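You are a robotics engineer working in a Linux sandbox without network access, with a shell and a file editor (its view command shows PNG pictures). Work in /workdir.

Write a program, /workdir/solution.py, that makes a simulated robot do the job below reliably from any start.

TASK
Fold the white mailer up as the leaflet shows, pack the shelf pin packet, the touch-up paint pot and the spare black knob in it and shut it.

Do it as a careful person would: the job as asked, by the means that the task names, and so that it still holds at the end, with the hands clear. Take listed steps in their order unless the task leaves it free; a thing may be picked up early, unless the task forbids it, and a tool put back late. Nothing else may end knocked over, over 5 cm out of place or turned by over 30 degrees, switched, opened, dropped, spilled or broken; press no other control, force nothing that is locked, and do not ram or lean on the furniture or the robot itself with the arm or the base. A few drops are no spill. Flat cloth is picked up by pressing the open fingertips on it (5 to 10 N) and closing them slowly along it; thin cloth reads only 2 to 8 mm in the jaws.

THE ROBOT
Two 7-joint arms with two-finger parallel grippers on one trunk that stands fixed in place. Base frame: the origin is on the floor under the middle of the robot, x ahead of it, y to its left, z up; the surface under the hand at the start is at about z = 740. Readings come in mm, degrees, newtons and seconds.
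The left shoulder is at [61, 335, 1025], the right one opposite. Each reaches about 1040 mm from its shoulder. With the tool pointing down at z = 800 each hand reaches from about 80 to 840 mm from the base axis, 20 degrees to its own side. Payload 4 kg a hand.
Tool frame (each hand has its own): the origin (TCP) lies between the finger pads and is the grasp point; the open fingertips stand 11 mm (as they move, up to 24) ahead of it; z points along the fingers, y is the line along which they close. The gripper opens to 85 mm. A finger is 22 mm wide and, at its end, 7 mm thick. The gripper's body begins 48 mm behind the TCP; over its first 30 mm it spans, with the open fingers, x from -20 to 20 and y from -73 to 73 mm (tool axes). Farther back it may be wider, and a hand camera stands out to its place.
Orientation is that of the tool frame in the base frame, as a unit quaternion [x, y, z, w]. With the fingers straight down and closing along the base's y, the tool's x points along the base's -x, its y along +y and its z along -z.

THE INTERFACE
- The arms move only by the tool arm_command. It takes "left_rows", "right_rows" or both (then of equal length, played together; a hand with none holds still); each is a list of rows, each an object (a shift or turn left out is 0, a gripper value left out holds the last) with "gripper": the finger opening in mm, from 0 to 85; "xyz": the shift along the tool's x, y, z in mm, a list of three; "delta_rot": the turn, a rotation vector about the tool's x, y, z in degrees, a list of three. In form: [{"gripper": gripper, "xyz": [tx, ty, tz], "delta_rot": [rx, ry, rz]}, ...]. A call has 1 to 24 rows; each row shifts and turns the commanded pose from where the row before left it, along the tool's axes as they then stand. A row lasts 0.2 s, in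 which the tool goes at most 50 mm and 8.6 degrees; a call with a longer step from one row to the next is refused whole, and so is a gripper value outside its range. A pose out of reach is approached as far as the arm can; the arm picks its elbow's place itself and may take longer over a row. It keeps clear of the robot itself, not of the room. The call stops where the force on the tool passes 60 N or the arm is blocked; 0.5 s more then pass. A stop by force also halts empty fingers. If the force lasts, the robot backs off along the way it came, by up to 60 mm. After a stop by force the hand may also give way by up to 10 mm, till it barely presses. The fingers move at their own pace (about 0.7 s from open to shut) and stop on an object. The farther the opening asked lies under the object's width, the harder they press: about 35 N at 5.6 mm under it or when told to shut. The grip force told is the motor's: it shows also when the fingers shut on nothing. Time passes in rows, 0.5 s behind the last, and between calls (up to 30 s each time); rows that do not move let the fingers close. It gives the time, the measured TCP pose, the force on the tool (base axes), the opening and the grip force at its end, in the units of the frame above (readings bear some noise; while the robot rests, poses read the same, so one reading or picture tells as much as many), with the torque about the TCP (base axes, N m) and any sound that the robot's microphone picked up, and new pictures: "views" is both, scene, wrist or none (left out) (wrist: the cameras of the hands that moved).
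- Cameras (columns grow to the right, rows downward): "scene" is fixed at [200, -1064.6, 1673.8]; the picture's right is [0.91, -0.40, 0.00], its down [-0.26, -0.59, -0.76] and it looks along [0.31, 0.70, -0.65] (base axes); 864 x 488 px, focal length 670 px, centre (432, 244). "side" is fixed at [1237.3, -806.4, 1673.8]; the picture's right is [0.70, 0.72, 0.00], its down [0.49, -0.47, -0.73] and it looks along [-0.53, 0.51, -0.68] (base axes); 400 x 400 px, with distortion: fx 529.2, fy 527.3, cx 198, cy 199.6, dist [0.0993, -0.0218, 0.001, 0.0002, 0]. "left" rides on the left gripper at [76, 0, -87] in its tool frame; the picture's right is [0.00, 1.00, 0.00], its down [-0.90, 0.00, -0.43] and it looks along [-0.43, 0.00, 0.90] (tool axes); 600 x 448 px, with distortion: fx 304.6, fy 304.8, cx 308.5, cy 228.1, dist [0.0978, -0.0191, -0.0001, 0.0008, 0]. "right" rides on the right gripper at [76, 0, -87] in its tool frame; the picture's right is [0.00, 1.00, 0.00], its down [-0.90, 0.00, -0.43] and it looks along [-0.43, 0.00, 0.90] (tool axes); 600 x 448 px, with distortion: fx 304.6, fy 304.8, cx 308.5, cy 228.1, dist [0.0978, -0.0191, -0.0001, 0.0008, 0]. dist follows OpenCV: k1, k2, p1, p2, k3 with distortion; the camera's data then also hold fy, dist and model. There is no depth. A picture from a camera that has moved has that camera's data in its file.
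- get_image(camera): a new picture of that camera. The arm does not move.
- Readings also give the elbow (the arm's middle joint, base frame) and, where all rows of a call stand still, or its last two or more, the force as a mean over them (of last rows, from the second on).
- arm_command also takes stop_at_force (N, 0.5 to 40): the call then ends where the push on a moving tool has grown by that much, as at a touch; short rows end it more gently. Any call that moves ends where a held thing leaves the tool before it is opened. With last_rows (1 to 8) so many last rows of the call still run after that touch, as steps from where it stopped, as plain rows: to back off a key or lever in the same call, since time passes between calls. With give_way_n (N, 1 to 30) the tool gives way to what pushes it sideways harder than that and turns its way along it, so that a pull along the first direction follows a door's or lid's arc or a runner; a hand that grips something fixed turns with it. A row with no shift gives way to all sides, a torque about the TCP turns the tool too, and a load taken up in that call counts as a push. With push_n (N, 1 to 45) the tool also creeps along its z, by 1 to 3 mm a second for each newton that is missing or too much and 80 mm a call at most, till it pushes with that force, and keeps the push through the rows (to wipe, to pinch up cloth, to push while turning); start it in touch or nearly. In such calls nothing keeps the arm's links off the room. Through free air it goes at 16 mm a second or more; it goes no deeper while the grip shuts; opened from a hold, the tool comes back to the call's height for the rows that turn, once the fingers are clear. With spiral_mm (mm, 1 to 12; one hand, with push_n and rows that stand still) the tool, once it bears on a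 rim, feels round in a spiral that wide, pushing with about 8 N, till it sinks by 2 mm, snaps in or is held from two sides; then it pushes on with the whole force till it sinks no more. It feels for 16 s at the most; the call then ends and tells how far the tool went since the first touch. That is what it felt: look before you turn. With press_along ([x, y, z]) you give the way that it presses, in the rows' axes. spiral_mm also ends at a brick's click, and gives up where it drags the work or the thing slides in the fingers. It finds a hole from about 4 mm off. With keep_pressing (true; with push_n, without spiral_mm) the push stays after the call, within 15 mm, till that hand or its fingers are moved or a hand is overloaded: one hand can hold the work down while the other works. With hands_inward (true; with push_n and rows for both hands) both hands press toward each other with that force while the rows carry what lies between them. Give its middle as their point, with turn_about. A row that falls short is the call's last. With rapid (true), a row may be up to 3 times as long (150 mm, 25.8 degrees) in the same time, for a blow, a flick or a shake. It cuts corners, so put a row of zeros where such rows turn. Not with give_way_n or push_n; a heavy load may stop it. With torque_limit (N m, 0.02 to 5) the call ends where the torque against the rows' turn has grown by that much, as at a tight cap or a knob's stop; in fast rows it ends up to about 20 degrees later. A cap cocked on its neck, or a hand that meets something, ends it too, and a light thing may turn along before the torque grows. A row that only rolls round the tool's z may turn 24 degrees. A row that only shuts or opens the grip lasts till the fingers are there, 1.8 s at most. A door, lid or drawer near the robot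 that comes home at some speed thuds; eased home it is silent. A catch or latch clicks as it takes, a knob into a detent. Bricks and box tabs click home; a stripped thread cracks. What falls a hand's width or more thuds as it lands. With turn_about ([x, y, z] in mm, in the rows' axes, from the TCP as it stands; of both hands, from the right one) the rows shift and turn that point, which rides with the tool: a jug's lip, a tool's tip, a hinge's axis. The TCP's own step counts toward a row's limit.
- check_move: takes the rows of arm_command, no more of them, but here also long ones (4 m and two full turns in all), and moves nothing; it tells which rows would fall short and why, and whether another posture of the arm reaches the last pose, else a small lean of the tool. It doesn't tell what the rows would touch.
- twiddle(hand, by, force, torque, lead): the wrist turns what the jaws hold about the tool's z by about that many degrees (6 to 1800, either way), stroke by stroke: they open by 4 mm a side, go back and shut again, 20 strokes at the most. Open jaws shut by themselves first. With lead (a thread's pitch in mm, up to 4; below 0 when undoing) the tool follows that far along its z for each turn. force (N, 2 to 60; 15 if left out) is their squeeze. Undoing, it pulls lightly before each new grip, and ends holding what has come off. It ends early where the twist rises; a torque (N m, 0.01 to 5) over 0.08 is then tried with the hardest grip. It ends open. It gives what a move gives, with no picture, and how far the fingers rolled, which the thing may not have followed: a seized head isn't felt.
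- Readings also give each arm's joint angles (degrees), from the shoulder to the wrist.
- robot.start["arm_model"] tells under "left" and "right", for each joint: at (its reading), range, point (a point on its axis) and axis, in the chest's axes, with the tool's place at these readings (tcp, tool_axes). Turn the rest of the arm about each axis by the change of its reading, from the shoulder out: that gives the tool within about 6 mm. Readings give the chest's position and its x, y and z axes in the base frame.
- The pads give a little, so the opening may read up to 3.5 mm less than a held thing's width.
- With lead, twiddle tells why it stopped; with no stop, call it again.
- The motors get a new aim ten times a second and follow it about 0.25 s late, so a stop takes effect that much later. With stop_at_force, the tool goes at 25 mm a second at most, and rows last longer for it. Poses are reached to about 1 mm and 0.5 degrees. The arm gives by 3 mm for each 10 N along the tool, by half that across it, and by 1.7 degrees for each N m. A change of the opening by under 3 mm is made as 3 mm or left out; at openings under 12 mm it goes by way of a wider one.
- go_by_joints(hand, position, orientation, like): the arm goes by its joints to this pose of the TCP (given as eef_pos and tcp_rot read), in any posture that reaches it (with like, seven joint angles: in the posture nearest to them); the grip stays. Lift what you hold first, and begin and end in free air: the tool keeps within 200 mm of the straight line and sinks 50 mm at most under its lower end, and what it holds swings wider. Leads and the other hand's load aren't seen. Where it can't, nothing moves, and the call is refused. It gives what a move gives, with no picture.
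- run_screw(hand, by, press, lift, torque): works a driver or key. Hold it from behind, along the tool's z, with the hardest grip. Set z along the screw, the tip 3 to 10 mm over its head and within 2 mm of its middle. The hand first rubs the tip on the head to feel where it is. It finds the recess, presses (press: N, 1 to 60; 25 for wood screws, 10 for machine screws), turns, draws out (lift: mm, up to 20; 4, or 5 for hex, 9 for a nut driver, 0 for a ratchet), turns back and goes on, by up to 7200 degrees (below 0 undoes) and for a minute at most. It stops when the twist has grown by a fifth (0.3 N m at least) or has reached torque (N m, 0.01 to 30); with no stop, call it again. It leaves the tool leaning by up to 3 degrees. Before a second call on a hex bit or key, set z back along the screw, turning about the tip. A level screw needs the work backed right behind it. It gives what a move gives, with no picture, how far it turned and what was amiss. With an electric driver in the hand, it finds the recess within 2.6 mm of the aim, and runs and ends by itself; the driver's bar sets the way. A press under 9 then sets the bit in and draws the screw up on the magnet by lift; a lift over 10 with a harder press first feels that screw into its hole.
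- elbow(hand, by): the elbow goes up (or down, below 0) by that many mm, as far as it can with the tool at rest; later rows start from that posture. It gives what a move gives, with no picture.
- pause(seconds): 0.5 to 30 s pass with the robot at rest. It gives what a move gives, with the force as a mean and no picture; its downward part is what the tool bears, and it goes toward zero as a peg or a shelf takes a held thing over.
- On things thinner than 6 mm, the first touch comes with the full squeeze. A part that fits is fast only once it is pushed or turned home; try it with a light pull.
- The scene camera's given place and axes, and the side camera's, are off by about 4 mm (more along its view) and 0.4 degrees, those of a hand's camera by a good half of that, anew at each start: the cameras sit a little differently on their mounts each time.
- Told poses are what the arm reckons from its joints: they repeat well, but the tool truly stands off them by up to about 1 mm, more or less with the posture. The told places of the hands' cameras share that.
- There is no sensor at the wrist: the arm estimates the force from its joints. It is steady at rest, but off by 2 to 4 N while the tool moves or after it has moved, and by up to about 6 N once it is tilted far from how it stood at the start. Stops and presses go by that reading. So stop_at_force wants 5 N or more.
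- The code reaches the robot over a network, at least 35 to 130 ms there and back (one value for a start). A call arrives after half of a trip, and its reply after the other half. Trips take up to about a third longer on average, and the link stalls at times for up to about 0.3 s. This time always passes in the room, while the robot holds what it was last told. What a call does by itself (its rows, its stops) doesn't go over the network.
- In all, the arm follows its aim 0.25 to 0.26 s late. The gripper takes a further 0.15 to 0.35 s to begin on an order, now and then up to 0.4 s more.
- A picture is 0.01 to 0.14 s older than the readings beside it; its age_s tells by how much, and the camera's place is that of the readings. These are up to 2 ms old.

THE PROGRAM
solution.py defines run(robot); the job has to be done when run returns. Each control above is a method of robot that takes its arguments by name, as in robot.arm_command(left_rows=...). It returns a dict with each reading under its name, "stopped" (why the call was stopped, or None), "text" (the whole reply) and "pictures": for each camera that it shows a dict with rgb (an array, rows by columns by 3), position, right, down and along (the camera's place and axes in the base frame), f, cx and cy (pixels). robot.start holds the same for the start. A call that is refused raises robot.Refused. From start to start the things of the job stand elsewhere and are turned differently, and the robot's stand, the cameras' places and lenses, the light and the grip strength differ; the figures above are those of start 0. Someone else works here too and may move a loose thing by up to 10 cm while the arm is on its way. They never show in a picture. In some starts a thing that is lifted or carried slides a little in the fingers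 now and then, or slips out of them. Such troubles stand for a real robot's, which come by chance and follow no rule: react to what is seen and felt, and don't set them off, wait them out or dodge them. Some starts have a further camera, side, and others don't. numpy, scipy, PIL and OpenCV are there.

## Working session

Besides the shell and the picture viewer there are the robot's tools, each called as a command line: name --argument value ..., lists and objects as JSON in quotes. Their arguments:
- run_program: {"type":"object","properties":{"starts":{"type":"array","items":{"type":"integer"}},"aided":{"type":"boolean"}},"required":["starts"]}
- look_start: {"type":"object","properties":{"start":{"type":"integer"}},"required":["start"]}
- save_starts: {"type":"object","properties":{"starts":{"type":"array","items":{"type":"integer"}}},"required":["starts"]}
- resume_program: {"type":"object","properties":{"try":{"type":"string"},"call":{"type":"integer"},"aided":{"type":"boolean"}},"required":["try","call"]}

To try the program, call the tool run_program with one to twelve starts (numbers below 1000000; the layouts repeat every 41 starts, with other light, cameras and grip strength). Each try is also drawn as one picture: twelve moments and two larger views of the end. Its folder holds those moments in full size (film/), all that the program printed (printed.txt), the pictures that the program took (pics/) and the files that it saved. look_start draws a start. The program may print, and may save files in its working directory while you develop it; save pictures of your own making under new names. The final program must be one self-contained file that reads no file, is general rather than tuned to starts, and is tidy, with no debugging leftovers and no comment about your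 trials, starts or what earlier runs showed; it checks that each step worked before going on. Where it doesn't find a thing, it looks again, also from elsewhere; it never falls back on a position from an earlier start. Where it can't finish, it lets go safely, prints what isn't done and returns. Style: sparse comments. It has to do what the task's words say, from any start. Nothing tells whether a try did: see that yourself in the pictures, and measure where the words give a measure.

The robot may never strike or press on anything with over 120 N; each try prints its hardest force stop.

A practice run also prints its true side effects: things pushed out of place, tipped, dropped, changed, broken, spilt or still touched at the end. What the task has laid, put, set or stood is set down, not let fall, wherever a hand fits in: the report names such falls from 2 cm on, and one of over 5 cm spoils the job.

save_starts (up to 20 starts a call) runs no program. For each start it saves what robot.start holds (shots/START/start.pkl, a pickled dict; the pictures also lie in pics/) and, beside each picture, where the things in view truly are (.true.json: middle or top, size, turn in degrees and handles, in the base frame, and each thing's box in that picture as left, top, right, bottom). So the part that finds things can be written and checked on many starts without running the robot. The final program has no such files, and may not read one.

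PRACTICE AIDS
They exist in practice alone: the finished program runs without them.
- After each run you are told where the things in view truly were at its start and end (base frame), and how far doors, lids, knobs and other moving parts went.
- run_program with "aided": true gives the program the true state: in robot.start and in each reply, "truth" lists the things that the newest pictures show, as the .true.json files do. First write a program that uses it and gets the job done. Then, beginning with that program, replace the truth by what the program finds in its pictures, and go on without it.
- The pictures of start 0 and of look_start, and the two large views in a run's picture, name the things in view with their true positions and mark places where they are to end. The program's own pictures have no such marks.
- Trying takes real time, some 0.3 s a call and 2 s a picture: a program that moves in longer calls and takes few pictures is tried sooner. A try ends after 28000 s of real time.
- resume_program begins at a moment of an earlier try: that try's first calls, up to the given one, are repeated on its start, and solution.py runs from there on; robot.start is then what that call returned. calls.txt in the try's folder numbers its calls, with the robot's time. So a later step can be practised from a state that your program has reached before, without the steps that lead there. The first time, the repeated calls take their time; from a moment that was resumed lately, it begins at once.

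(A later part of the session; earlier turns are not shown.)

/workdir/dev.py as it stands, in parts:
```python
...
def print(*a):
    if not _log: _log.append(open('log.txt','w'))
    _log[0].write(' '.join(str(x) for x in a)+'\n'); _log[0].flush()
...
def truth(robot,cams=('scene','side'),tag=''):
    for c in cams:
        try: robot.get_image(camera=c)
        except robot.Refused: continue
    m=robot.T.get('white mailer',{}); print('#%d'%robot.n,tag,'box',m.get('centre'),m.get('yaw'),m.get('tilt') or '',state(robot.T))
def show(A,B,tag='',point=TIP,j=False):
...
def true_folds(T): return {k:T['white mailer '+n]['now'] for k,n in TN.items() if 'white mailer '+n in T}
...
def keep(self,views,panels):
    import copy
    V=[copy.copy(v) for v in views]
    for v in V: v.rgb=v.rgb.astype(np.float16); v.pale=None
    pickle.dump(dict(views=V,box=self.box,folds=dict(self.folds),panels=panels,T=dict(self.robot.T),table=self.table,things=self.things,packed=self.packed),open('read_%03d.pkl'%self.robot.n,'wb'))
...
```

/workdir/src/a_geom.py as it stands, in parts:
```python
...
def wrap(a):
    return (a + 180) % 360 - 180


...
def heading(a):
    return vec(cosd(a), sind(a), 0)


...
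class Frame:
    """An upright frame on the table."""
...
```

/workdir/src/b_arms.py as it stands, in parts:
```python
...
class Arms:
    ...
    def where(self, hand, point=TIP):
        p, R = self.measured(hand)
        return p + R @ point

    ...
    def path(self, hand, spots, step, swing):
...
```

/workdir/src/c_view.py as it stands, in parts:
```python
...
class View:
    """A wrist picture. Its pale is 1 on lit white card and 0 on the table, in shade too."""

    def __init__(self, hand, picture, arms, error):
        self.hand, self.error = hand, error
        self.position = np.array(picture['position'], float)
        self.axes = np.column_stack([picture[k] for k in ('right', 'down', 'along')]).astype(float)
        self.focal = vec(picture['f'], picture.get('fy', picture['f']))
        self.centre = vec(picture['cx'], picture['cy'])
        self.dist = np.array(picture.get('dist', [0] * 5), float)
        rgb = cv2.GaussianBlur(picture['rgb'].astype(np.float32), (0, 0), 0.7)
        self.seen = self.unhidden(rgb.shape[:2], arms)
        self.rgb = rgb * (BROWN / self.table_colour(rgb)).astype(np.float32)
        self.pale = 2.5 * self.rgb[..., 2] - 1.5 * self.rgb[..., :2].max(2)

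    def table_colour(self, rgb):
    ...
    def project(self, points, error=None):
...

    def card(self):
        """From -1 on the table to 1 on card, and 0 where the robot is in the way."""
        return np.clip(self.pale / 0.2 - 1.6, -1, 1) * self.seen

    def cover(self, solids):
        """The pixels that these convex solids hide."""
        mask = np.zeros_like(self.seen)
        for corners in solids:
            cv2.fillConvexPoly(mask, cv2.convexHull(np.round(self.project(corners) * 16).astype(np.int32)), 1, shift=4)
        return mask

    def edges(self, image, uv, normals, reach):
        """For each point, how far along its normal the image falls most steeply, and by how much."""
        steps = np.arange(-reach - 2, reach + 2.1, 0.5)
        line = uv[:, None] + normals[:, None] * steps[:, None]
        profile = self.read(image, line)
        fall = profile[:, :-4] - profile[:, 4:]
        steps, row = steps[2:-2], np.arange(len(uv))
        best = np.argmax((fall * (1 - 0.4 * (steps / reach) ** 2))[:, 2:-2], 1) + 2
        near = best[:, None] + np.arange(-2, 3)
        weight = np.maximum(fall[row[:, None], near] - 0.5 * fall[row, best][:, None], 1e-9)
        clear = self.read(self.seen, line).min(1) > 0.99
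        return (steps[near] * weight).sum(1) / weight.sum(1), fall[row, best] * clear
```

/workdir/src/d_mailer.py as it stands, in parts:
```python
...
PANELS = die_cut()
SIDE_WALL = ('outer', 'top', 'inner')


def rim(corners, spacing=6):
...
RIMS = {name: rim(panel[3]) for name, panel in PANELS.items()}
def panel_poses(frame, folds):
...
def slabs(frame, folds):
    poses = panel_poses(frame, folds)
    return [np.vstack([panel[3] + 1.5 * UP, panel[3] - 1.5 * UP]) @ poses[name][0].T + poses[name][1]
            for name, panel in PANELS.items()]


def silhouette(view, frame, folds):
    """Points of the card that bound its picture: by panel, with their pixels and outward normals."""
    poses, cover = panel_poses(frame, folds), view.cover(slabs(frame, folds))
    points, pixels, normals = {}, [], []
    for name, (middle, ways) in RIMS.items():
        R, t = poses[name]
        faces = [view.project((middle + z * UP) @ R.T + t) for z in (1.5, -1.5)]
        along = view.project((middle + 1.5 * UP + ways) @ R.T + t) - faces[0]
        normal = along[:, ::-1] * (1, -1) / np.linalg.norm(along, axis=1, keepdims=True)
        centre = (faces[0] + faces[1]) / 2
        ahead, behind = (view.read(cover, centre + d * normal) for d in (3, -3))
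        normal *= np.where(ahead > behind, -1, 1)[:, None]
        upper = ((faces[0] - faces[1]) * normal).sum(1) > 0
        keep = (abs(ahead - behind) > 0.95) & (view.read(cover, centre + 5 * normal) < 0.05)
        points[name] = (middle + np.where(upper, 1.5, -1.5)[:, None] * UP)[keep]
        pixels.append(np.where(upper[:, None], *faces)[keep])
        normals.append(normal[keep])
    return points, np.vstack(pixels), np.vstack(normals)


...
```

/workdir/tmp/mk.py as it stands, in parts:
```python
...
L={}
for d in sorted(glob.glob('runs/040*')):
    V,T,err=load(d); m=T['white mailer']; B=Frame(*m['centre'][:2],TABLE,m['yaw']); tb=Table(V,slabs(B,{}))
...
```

View /workdir/tmp/m.png

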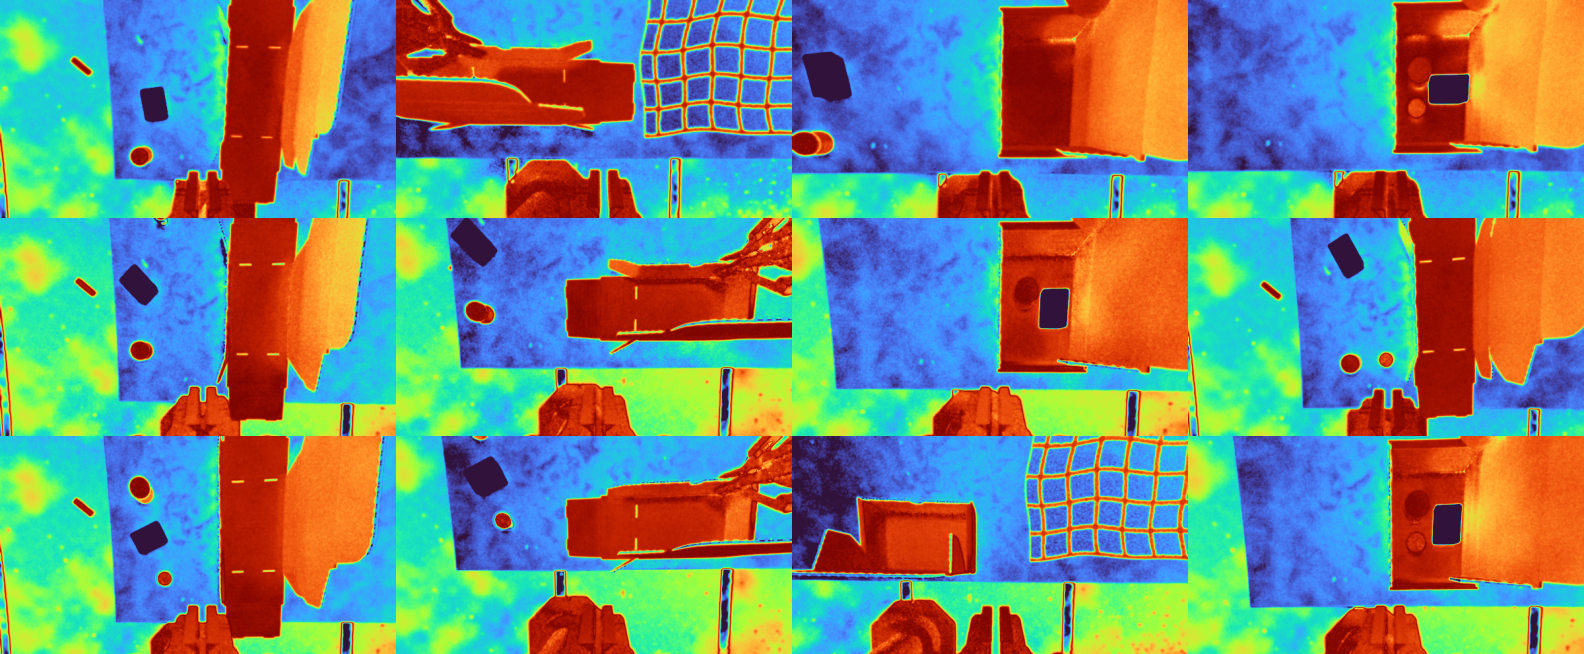

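```bash
cd /workdir; cp -r src tmp/src_old; python - <<'E'
def sub(f,a,b):
    s=open(f).read(); assert s.count(a)==1,(f,a,s.count(a)); open(f,'w').write(s.replace(a,b))
def cut(f,a,b,new):
    s=open(f).read(); i=s.index(a); j=s.index(b,i) if b else len(s); open(f,'w').write(s[:i]+new+s[j:])
c='src/c_view.py'
sub(c,'"""A wrist picture. Its pale is 1 on lit white card and 0 on the table, in shade too."""','"""A wrist picture, with its colours scaled so that the table is always the same brown."""')
sub(c,"def __init__(self, hand, picture, arms, error):","def __init__(self, hand, picture, arms, error, table):")
sub(c,'''        self.pale = 2.5 * self.rgb[..., 2] - 1.5 * self.rgb[..., :2].max(2)
''','''        self.rate(table)

    def rate(self, table):
        """white is 1 on card and 0 on the table, in shade too. card is 1 for yes, -1 for no and 0 for unknown."""
        r, g, b = np.moveaxis(np.log(self.rgb + 0.02), -1, 0)
        self.white = np.clip(1 - 2.1 * abs(r - b) - 4 * np.maximum(abs(g - 0.48 * r - 0.52 * b) - 0.05, 0), 0, 1)
        lit = np.clip(self.rgb.max(2) / 0.08 - 2, 0, 1)
        self.plain, cluttered = self.seen, 0
        if table:
            ground = self.ground()
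            cluttered = np.minimum(table.at(table.cloth, ground), table.at(table.standing, ground) - 20) < 6
            self.plain = self.seen * (table.at(table.inside, ground) > 6) * ~cluttered
        card = np.clip((self.white - np.where(self.plain, 0.38, 0.62)) / 0.15, -1, 1)
        self.card = np.minimum(card, lit * (1 - cluttered)) * self.seen

    def ground(self):
        """Where each pixel's ray meets the plane of the table."""
        pixels = np.indices(self.seen.shape)[::-1].reshape(2, -1).T
        flat = cv2.undistortPoints(((pixels - self.centre) / self.focal)[:, None], np.eye(3), self.dist)[:, 0]
        rays = np.column_stack([flat, np.ones(len(flat))]) @ self.axes.T
        ends = self.position + rays * (TABLE - self.position[2]) / np.minimum(rays[:, 2:], -0.01)
        return ends.reshape(*self.seen.shape, 3)
''')
cut(c,"    def card(self):","    def cover(","")
cut(c,"    def cover(self, solids):","    def edges(",'''    def cover(self, solids):
        """The pixels that these convex solids hide."""
        mask, pixels = np.zeros_like(self.seen), np.round(self.project(np.vstack(solids)) * 16).astype(np.int32)
        for corners in np.split(pixels, np.cumsum([len(solid) for solid in solids[:-1]], dtype=int)):
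            cv2.fillConvexPoly(mask, cv2.convexHull(corners), 1, shift=4)
        return mask

''')
sub(c,'''    def edges(self, image, uv, normals, reach):
        """For each point, how far along its normal the image falls most steeply, and by how much."""''','''    def edges(self, uv, normals, reach):
        """For each point, how far along its normal the white falls most steeply, and by how much."""''')
sub(c,"profile = self.read(image, line)","profile = self.read(self.white, line)")
d='src/d_mailer.py'
cut(d,"def silhouette(",None,'''def faces(view, frame, folds):
    """The side of each panel that is turned to the camera. Only that is white; the cut edges are brown."""
    poses, out = panel_poses(frame, folds), {}
    for name, panel in PANELS.items():
        R, t = poses[name]
        up = 1.5 * UP * np.sign((view.position - t - R @ panel[3][0]) @ R[:, 2])
        out[name] = (panel[3] + up) @ R.T + t, up, R, t
    return out


def shape(view, frame, folds):
    return view.cover([face[0] for face in faces(view, frame, folds).values()])


def silhouette(view, frame, folds):
    """Points of the card that bound its picture: by panel, with their pixels and outward normals."""
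    cover, points, pixels, normals = shape(view, frame, folds), {}, [], []
    for name, (_, up, R, t) in faces(view, frame, folds).items():
        middle, ways = RIMS[name]
        centre = view.project((middle + up) @ R.T + t)
        along = view.project((middle + up + ways) @ R.T + t) - centre
        normal = along[:, ::-1] * (1, -1) / np.linalg.norm(along, axis=1, keepdims=True)
        ahead, behind = (view.read(cover, centre + d * normal) for d in (2, -3))
        normal *= np.where(ahead > behind, -1, 1)[:, None]
        outside, inside, beyond = (view.read(cover, centre + d * normal) for d in (2, -3, 5))
        keep = (inside > 0.95) & (outside + beyond < 0.05) & (np.linalg.norm(along, axis=1) > 0.25)
        points[name] = (middle + up)[keep]
        pixels.append(centre[keep])
        normals.append(normal[keep])
    return points, np.vstack(pixels), np.vstack(normals)


def fit_mailer(views, frame, folds, loose=(), calibrate=False):
    """Fits the outline to edges in the views. Returns the frame, the folds and the share of the outline met."""
    error = views[0].error
    hands = sorted({view.hand for view in views})
    prior = [vec(*frame.origin[:2], frame.yaw), [folds[name] for name in loose], np.full(len(hands), GLARE)]
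    spread = [(50, 50, 20), [4] * len(loose), [0.3] * len(hands)]
    if calibrate:
        prior.append(np.zeros(6 * len(hands)))
        spread.append((1.5, 1.5, 2, 0.2, 0.2, 0.2) * len(hands))
    cuts, prior, spread = np.cumsum([len(p) for p in prior[:3]]), np.concatenate(prior), np.concatenate(spread)

    def unpack(p):
        place, angles, glare, errors = np.split(p, cuts)
        errors = dict(zip(hands, errors.reshape(-1, 6))) if calibrate else error
        angles = {**folds, **dict(zip(loose, angles))}
        return Frame(*place[:2], TABLE, place[2]), angles, dict(zip(hands, glare)), errors

    def misses(p, marks):
        place, angles, glare, errors = unpack(p)
        poses, out = panel_poses(place, angles), []
        for view, points, pixels, normals, good in marks:
            world = np.vstack([q @ poses[name][0].T + poses[name][1] for name, q in points.items()])
            out.append((((view.project(world, errors[view.hand]) - pixels) * normals).sum(1) + glare[view.hand])[good])
        return np.concatenate(out)

    def softened(p, marks, scale):
        miss = misses(p, marks)
        return np.concatenate([np.sign(miss) * scale * np.sqrt(np.log1p((miss / scale) ** 2)), (p - prior) / spread])

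    p = prior
    for reach in (9, 6, 4, 3):
        place, angles, _, errors = unpack(p)
        error.update(errors)
        marks, total = [], 0
        for view in views:
            points, pixels, normals = silhouette(view, place, angles)
            if len(pixels):
                shift, fall = view.edges(pixels, normals, reach)
                plain = view.read(view.plain, pixels + 5 * normals) > 0.99
                marks.append((view, points, pixels + shift[:, None] * normals, normals, plain & (fall > 0.15)))
                total += np.count_nonzero(plain)
        if sum(mark[4].sum() for mark in marks) < 25:
            return frame, folds, 0
        p = optimize.least_squares(softened, p, x_scale=np.minimum(spread, 2), args=(marks, reach / 4), max_nfev=10).x
    place, angles, _, errors = unpack(p)
    error.update(errors)
    return place, angles, np.count_nonzero(abs(misses(p, marks)) < 2) / total


def search_mailer(views, folds, around, radius, yaws):
    """The frame near a place where the low parts of the mailer match the views best."""
    cell, half = 4, 110
    steps = np.arange(-half - radius // cell, half + radius // cell + 1) * cell
    x, y = np.meshgrid(steps, steps)
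    table = np.stack([x, y, 0 * x], -1) + around
    maps = [view.read(view.card, view.project(table)) for view in views]
    best = (-np.inf, None)
    for yaw in yaws:
        solids, score = slabs(Frame(*around, yaw), folds), 0
        for view, seen in zip(views, maps):
            low, high = np.zeros((2, 2 * half + 1, 2 * half + 1), np.uint8)
            for corners in solids:
                rays = corners - view.position
                cast = view.position + rays * ((around[2] - view.position[2]) / rays[:, 2:]) - around
                outline = cv2.convexHull(np.round(cast[:, :2] / cell + half).astype(np.int32))
                cv2.fillConvexPoly(low if corners[:, 2].max() < TABLE + 80 else high, outline, 1)
            ring = cv2.dilate(low, np.ones((9, 9), np.uint8)) * (1 - low) * (1 - cv2.dilate(high, np.ones((7, 7), np.uint8)))
            weights = low / low.sum() - ring / max(ring.sum(), 1)
            score = score + cv2.matchTemplate(seen, weights.astype(np.float32), cv2.TM_CCORR)
        _, top, _, (i, j) = cv2.minMaxLoc(score)
        if top > best[0]:
            best = (top, Frame(*table[j + half, i + half], yaw))
    return best[1]


def gauge(views, frame, folds, names, angles):
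    """The folds with these panels at the angle that matches the views best; where that cannot be seen, unchanged."""
    def score(trial):
        change = abs(trial[names[0]] - folds[names[0]])
        return sum((view.card * shape(view, frame, trial)).sum() for view in views) - 2 * change

    return max([folds] + [{**folds, **dict.fromkeys(names, angle)} for angle in angles], key=score)


def locate_mailer(views, frame, folds, doubtful, radius, swing):
    """The mailer's frame near the one given, its folds, and the share of its outline that the views bear out."""
    locked = [side for side in (1, -1) if folds['inner', side] == 90]
    fixed = [('ear', side, end) for side in locked for end in (1, -1)] + ['front', 'back'] * (len(locked) == 2)
    loose = [name for name in folds if folds[name] and name not in fixed and name[0] not in SIDE_WALL]
    lean = 'lid' if locked else 'back'
    seen = folds
    for _ in range(3):
        last, frame = frame, search_mailer(views, seen, frame.origin, radius, frame.yaw + np.arange(-swing, swing + 1, 4))
        seen, radius, swing = folds, 24, 8
        if folds['back'] > 45:
            seen = gauge(views, frame, seen, [lean], folds[lean] + np.arange(-18, 19, 3))
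        for names in doubtful:
            seen = gauge(views, frame, seen, names, range(-20 * (names[0][0] == 'ear'), 111, 5))
        frame, seen, share = fit_mailer(views, frame, seen, list(dict.fromkeys(loose + [lean] * (folds['back'] > 45))))
        if np.linalg.norm(frame.origin - last.origin) < 5:
            break
    return frame, seen, share
''')
sub(d,"SIDE_WALL = ('outer', 'top', 'inner')\n","SIDE_WALL = ('outer', 'top', 'inner')\nGLARE = 0.5\n")
E
cat > pv.py <<'E'
import sys; sys.path.insert(0,'/workdir')
import dev
from dev import *
import builtins; print=builtins.print
import pickle,glob
from PIL import Image
class FA(Arms):
    def __init__(s,now): s.now=now
def load(d):
    err={h:np.zeros(6) for h in HANDS}; V=[];T={}
    for h,r,now in pickle.load(open(d+'/views.pkl','rb')):
        V.append(View(h,r['pictures'][h],FA(now),err,None))
        t=r.get('truth'); t=t['things'] if isinstance(t,dict) else t
        for x in t or []: T[x['name']]=x
    return V,T,err
def read(f):
    D=pickle.load(open(f,'rb'))
    for v in D['views']: v.rgb=v.rgb.astype(np.float32); v.rate(D['table'])
    return D
def save(ims,cols,name='tmp/m.png'):
    ims=[np.clip(i*255,0,255).astype(np.uint8) if i.dtype!=np.uint8 else i for i in ims]
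    ims=[np.dstack([i]*3) if i.ndim==2 else i for i in ims]
    h=max(i.shape[0] for i in ims); w=max(i.shape[1] for i in ims)
    M=np.zeros((h*((len(ims)+cols-1)//cols),w*min(cols,len(ims)),3),np.uint8)
    for k,i in enumerate(ims): M[k//cols*h:k//cols*h+i.shape[0],k%cols*w:k%cols*w+i.shape[1]]=i
    Image.fromarray(M).save(name)
E
sed -i 's/v.rgb=v.rgb.astype(np.float16); v.pale=None/v.rgb=v.rgb.astype(np.float16); v.white=v.card=v.plain=None/' dev.py
cat > tmp/t3.py <<'E'
from pv import *
np.set_printoptions(precision=1)
res={}; E=[]
for d in sorted(glob.glob('runs/040*')):
    V,T,err=load(d); m=T['white mailer']; tr=vec(*m['centre'][:2],m['yaw'])
    def e(B): return vec(*(B.origin[:2]-tr[:2]),wrap(B.yaw-tr[2]))
    B=search_mailer(V,{},vec(560,-150,740),300,range(0,360,4))
    C,_,q=fit_mailer(V,B,{},calibrate=True); E.append(e(C))
    print(d,'coarse',e(B),'cal',e(C),round(q,2),err['left'],err['right'])
    for v in V:
        pts,px,n=silhouette(v,C,{}); sh,fall=v.edges(px,n,3); k=0
        for name,q in pts.items():
            for a in q:
                if fall[k]>0.2: res.setdefault((round(abs(a[0])/12)*12,round(a[1]/12)*12),[]).append(sh[k])
                k+=1
print(np.sqrt(np.mean(np.square(E),0)),np.median(sum(res.values(),[])))
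print(' '.join(f'{k[0]},{k[1]}:{np.median(v):.1f}' for k,v in sorted(res.items(),key=lambda kv:np.arctan2(kv[0][1]-50,kv[0][0])) if len(v)>30))
E
./R tmp/t3.py
```

```text
runs/040_start0 coarse [-1.  1.  0.] cal [ 0.1  0.2 -0.5] 0.98 [ 1.   0.3  1.  -0.  -0.1  0.2] [-0.6  0.2 -1.6  0.1  0.1  0. ]
runs/040_start13 coarse [-3.  1.  2.] cal [ 0.8 -1.  -0.3] 0.97 [ 1.  -2.  -2.3  0.2 -0.2 -0.1] [ 1.8 -3.   2.3  0.1  0.   0. ]
runs/040_start15 coarse [-4.  1. -2.] cal [-1.3  0.  -0.5] 0.97 [-2.3 -1.3  3.6  0.  -0.1 -0.2] [ 2.5 -1.   4.9  0.1 -0.3 -0.1]
runs/040_start21 coarse [ 2.  1. -2.] cal [ 0.6  1.6 -0.1] 0.94 [ 1.   0.  -2.4 -0.   0.3  0. ] [ 0.4  1.6  0.7 -0.  -0.1 -0. ]
runs/040_start22 coarse [ 0. -1. -2.] cal [-0.3  0.2 -0.8] 0.96 [ 0.5 -2.3 -0.9 -0.2 -0.3  0.2] [ 1.1 -0.2  3.6 -0.  -0.2  0.3]
runs/040_start28 coarse [-1.  3. -1.] cal [0.4 0.9 0.3] 0.97 [ 1.6 -0.7  1.1  0.2  0.  -0. ] [ 1.9  1.   5.8 -0.1  0.2 -0. ]
runs/040_start3 coarse [1. 1. 0.] cal [-0.3 -1.2 -0.4] 0.97 [ 2.6 -1.   0.8 -0.  -0.2  0.1] [ 1.  -1.2 -3.5 -0.   0.   0.2]
runs/040_start8 coarse [1. 4. 2.] cal [ 1.7 -0.5  0.3] 0.99 [ 1.3 -1.6 -1.5  0.2  0.1  0.3] [ 1.8  0.8 -0.1 -0.3  0.2  0.2]
[0.8 0.9 0.4] 0.978358849455139
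12,-120:0.5 24,-120:1.0 36,-120:1.0 48,-120:1.0 60,-120:1.0 72,-120:1.0 84,-120:0.9 96,-108:1.2 108,-108:1.1 120,-108:1.1 132,-108:1.1 132,-96:1.0 132,-84:0.9 132,-72:0.9 132,-60:0.8 144,-60:1.0 156,-48:1.1 168,-48:1.1 180,-48:1.1 192,-48:1.0 204,-48:1.0 216,-48:0.7 216,-36:2.2 216,-24:2.3 216,-12:0.7 216,0:0.6 216,12:0.7 216,24:2.2 216,36:2.3 156,48:1.0 168,48:1.1 180,48:1.1 192,48:1.0 204,48:0.9 216,48:0.7 144,60:1.0 132,60:0.9 132,72:1.0 132,84:1.0 132,96:1.0 132,108:1.1 120,108:1.1 108,108:1.1 96,108:1.2 96,120:0.4 108,132:0.6 96,132:0.5 108,144:0.7 120,156:0.7 132,168:0.6 132,180:0.7 132,192:0.6 120,204:0.6 108,204:0.7 96,216:1.0 84,216:1.1 72,216:1.6 72,228:0.5 72,240:0.5 36,276:0.6 24,276:0.6 12,276:0.6 0,276:0.5
```

```bash
cd /workdir; sed -i 's/^GLARE = 0.5/GLARE = 0.9/' src/d_mailer.py; cat > tmp/t11.py <<'E'
from pv import *
import time
from multiprocessing import Pool
np.set_printoptions(precision=0)
N=int(sys.argv[1])
def one(f):
    D=read(f); T=D['T']; m=T['white mailer']; tf=true_folds(T); V=D['views']; rng=np.random.default_rng(1)
    doubt=[[p] if not isinstance(p,list) else p for p in D['panels']]
    def e(B): return vec(*(B.origin[:2]-m['centre'][:2]),wrap(B.yaw-m['yaw']))
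    t=time.time(); B,F,q=locate_mailer(V,D['box'],D['folds'],doubt,120,40); t=time.time()-t
    o=f"{f[5:-4].replace('start','').replace('read_','')} e{e(B)} q{q:.2f} t{t:.1f} "+' '.join(f"{nm(g[0])}={F[g[0]]:.0f}/{tf.get(g[0],-99):.0f}" for g in doubt)
    for k in range(N):
        a=rng.uniform(0,360); P=Frame(*(vec(*m['centre'][:2],TABLE)+heading(a)*rng.uniform(30,100)),m['yaw']+rng.uniform(-25,25))
        B,F,q=locate_mailer(V,P,D['folds'],doubt,120,40); er=e(B)
        o+=' .' if np.hypot(*er[:2])<4 and abs(er[2])<2.5 and q>.6 else f' [{np.hypot(*er[:2]):.0f},{er[2]:.0f} q{q:.2f}]'
    return o
fs=sum([sorted(glob.glob(p)) for p in sys.argv[2:]],[])
for o in Pool(2).imap(one,fs): print(o)
E
export OMP_NUM_THREADS=1 OPENBLAS_NUM_THREADS=1; ./R tmp/t11.py 2 'runs/077_start12/read*' 'runs/077_start7/read_[1-4]*'
```

```text
077_12/027 e[ 1.  0. -0.] q0.98 t0.3  . .
077_12/038 e[1. 0. 0.] q0.99 t0.2  . .
077_12/064 e[ 2. -1.  0.] q0.99 t0.3 front=89/89 . .
077_12/103 e[ 5. -5.  0.] q0.75 t0.4 back=101/90 [7,0 q0.73] [5,-0 q0.77]
077_12/117 e[ 1. -0. -0.] q0.88 t0.2 e--=-23/-22 e-+=-14/1 . .
077_12/135 e[-1. -0.  0.] q0.73 t0.2 e--=95/90 e-+=95/86 . [8,3 q0.65]
077_12/172 e[ 0.  1. -1.] q0.95 t0.2  . .
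077_12/185 e[2. 0. 0.] q0.98 t0.2 e+-=-23/-22 e++=-14/-13 . .
077_12/203 e[2. 0. 0.] q0.98 t0.2 e+-=96/92 e++=95/96 . .
077_12/239 e[ 1. -7.  0.] q0.86 t0.3  [6,0 q0.88] [6,0 q0.86]
077_12/261 e[ 0. -6.  0.] q0.80 t0.3 w+=95/92 [6,0 q0.80] [6,0 q0.80]
077_12/283 e[ 1. -1. -0.] q0.97 t0.2 w-=95/93 . .
077_12/300 e[ 0. -6.  0.] q0.95 t0.4  [6,0 q0.95] [6,0 q0.95]
077_12/325 e[-0. -5.  0.] q0.91 t0.4  [5,0 q0.91] [5,0 q0.91]
077_12/349 e[-1. -4.  0.] q0.93 t0.2  [4,0 q0.95] [4,0 q0.94]
077_12/381 e[-0. -5.  0.] q0.96 t0.4  [6,0 q0.92] [6,0 q0.91]
077_12/412 e[ 1.  3. -0.] q0.52 t0.4 lid=91/92 [1,-2 q0.50] [1,-2 q0.53]
077_7/116 e[2. 1. 0.] q0.66 t0.4 back=99/95 . .
077_7/130 e[-2. -1.  0.] q0.94 t0.2 e--=-20/-19 e-+=0/0 . .
077_7/148 e[-6. -2.  2.] q0.82 t0.4 e--=95/95 e-+=95/91 [7,2 q0.82] [7,2 q0.81]
077_7/185 e[-2. -1. -0.] q0.87 t0.2  . .
077_7/198 e[-1. -1. -0.] q0.97 t0.2 e+-=-20/-19 e++=-5/-32 . .
077_7/216 e[-1. -1. -0.] q0.97 t0.2 e+-=95/92 e++=95/97 . .
077_7/253 e[-1. -7. -0.] q0.84 t0.3  [7,-0 q0.86] [7,-0 q0.85]
077_7/275 e[-1. -2. -1.] q0.89 t0.2 w+=95/96 . [7,-0 q0.82]
077_7/297 e[-2. -0. -1.] q0.72 t0.4 w-=95/88 . .
077_7/314 e[-0. -5. -1.] q0.93 t0.3  [5,-1 q0.94] [36,-0 q0.66]
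077_7/342 e[-1. -5. -0.] q0.79 t0.2  [5,-0 q0.78] [5,-0 q0.82]
077_7/367 e[-1. -6. -0.] q0.95 t0.3  [6,-0 q0.93] [6,-0 q0.93]
```

```bash
cd /workdir; cat > tmp/t12.py <<'E'
from pv import *
ims=[]
for f in sys.argv[1:]:
    D=read('runs/'+f+'.pkl'); V=D['views']; doubt=[[p] if not isinstance(p,list) else p for p in D['panels']]
    B,F,q=locate_mailer(V,D['box'],D['folds'],doubt,120,40); m=D['T']['white mailer']; Tb=Frame(*m['centre'][:2],TABLE,m['yaw'])
    for v in V:
        im=np.ascontiguousarray(np.clip(cv2.resize(v.rgb,None,fx=2,fy=2)*230,0,255).astype(np.uint8))
        for fr,fo,col in ((Tb,{**F,**true_folds(D['T'])},(0,0,255)),(B,F,(255,0,0))):
            pts,px,n=silhouette(v,fr,fo)
            for p,ok in zip(px,v.read(v.plain,px+5*n)>.99): cv2.circle(im,tuple(int(c) for c in p*2+.5),1,col if ok else (0,255,0),-1)
        c=np.clip(v.project(B.origin)*2,(260,200),(940,690)).astype(int); ims.append(im[c[1]-200:c[1]+200,c[0]-260:c[0]+260])
save(ims,3)
E
./R tmp/t12.py 077_start12/read_{103,239,300,412,135} 077_start7/read_148
```

```text
(no output)
```

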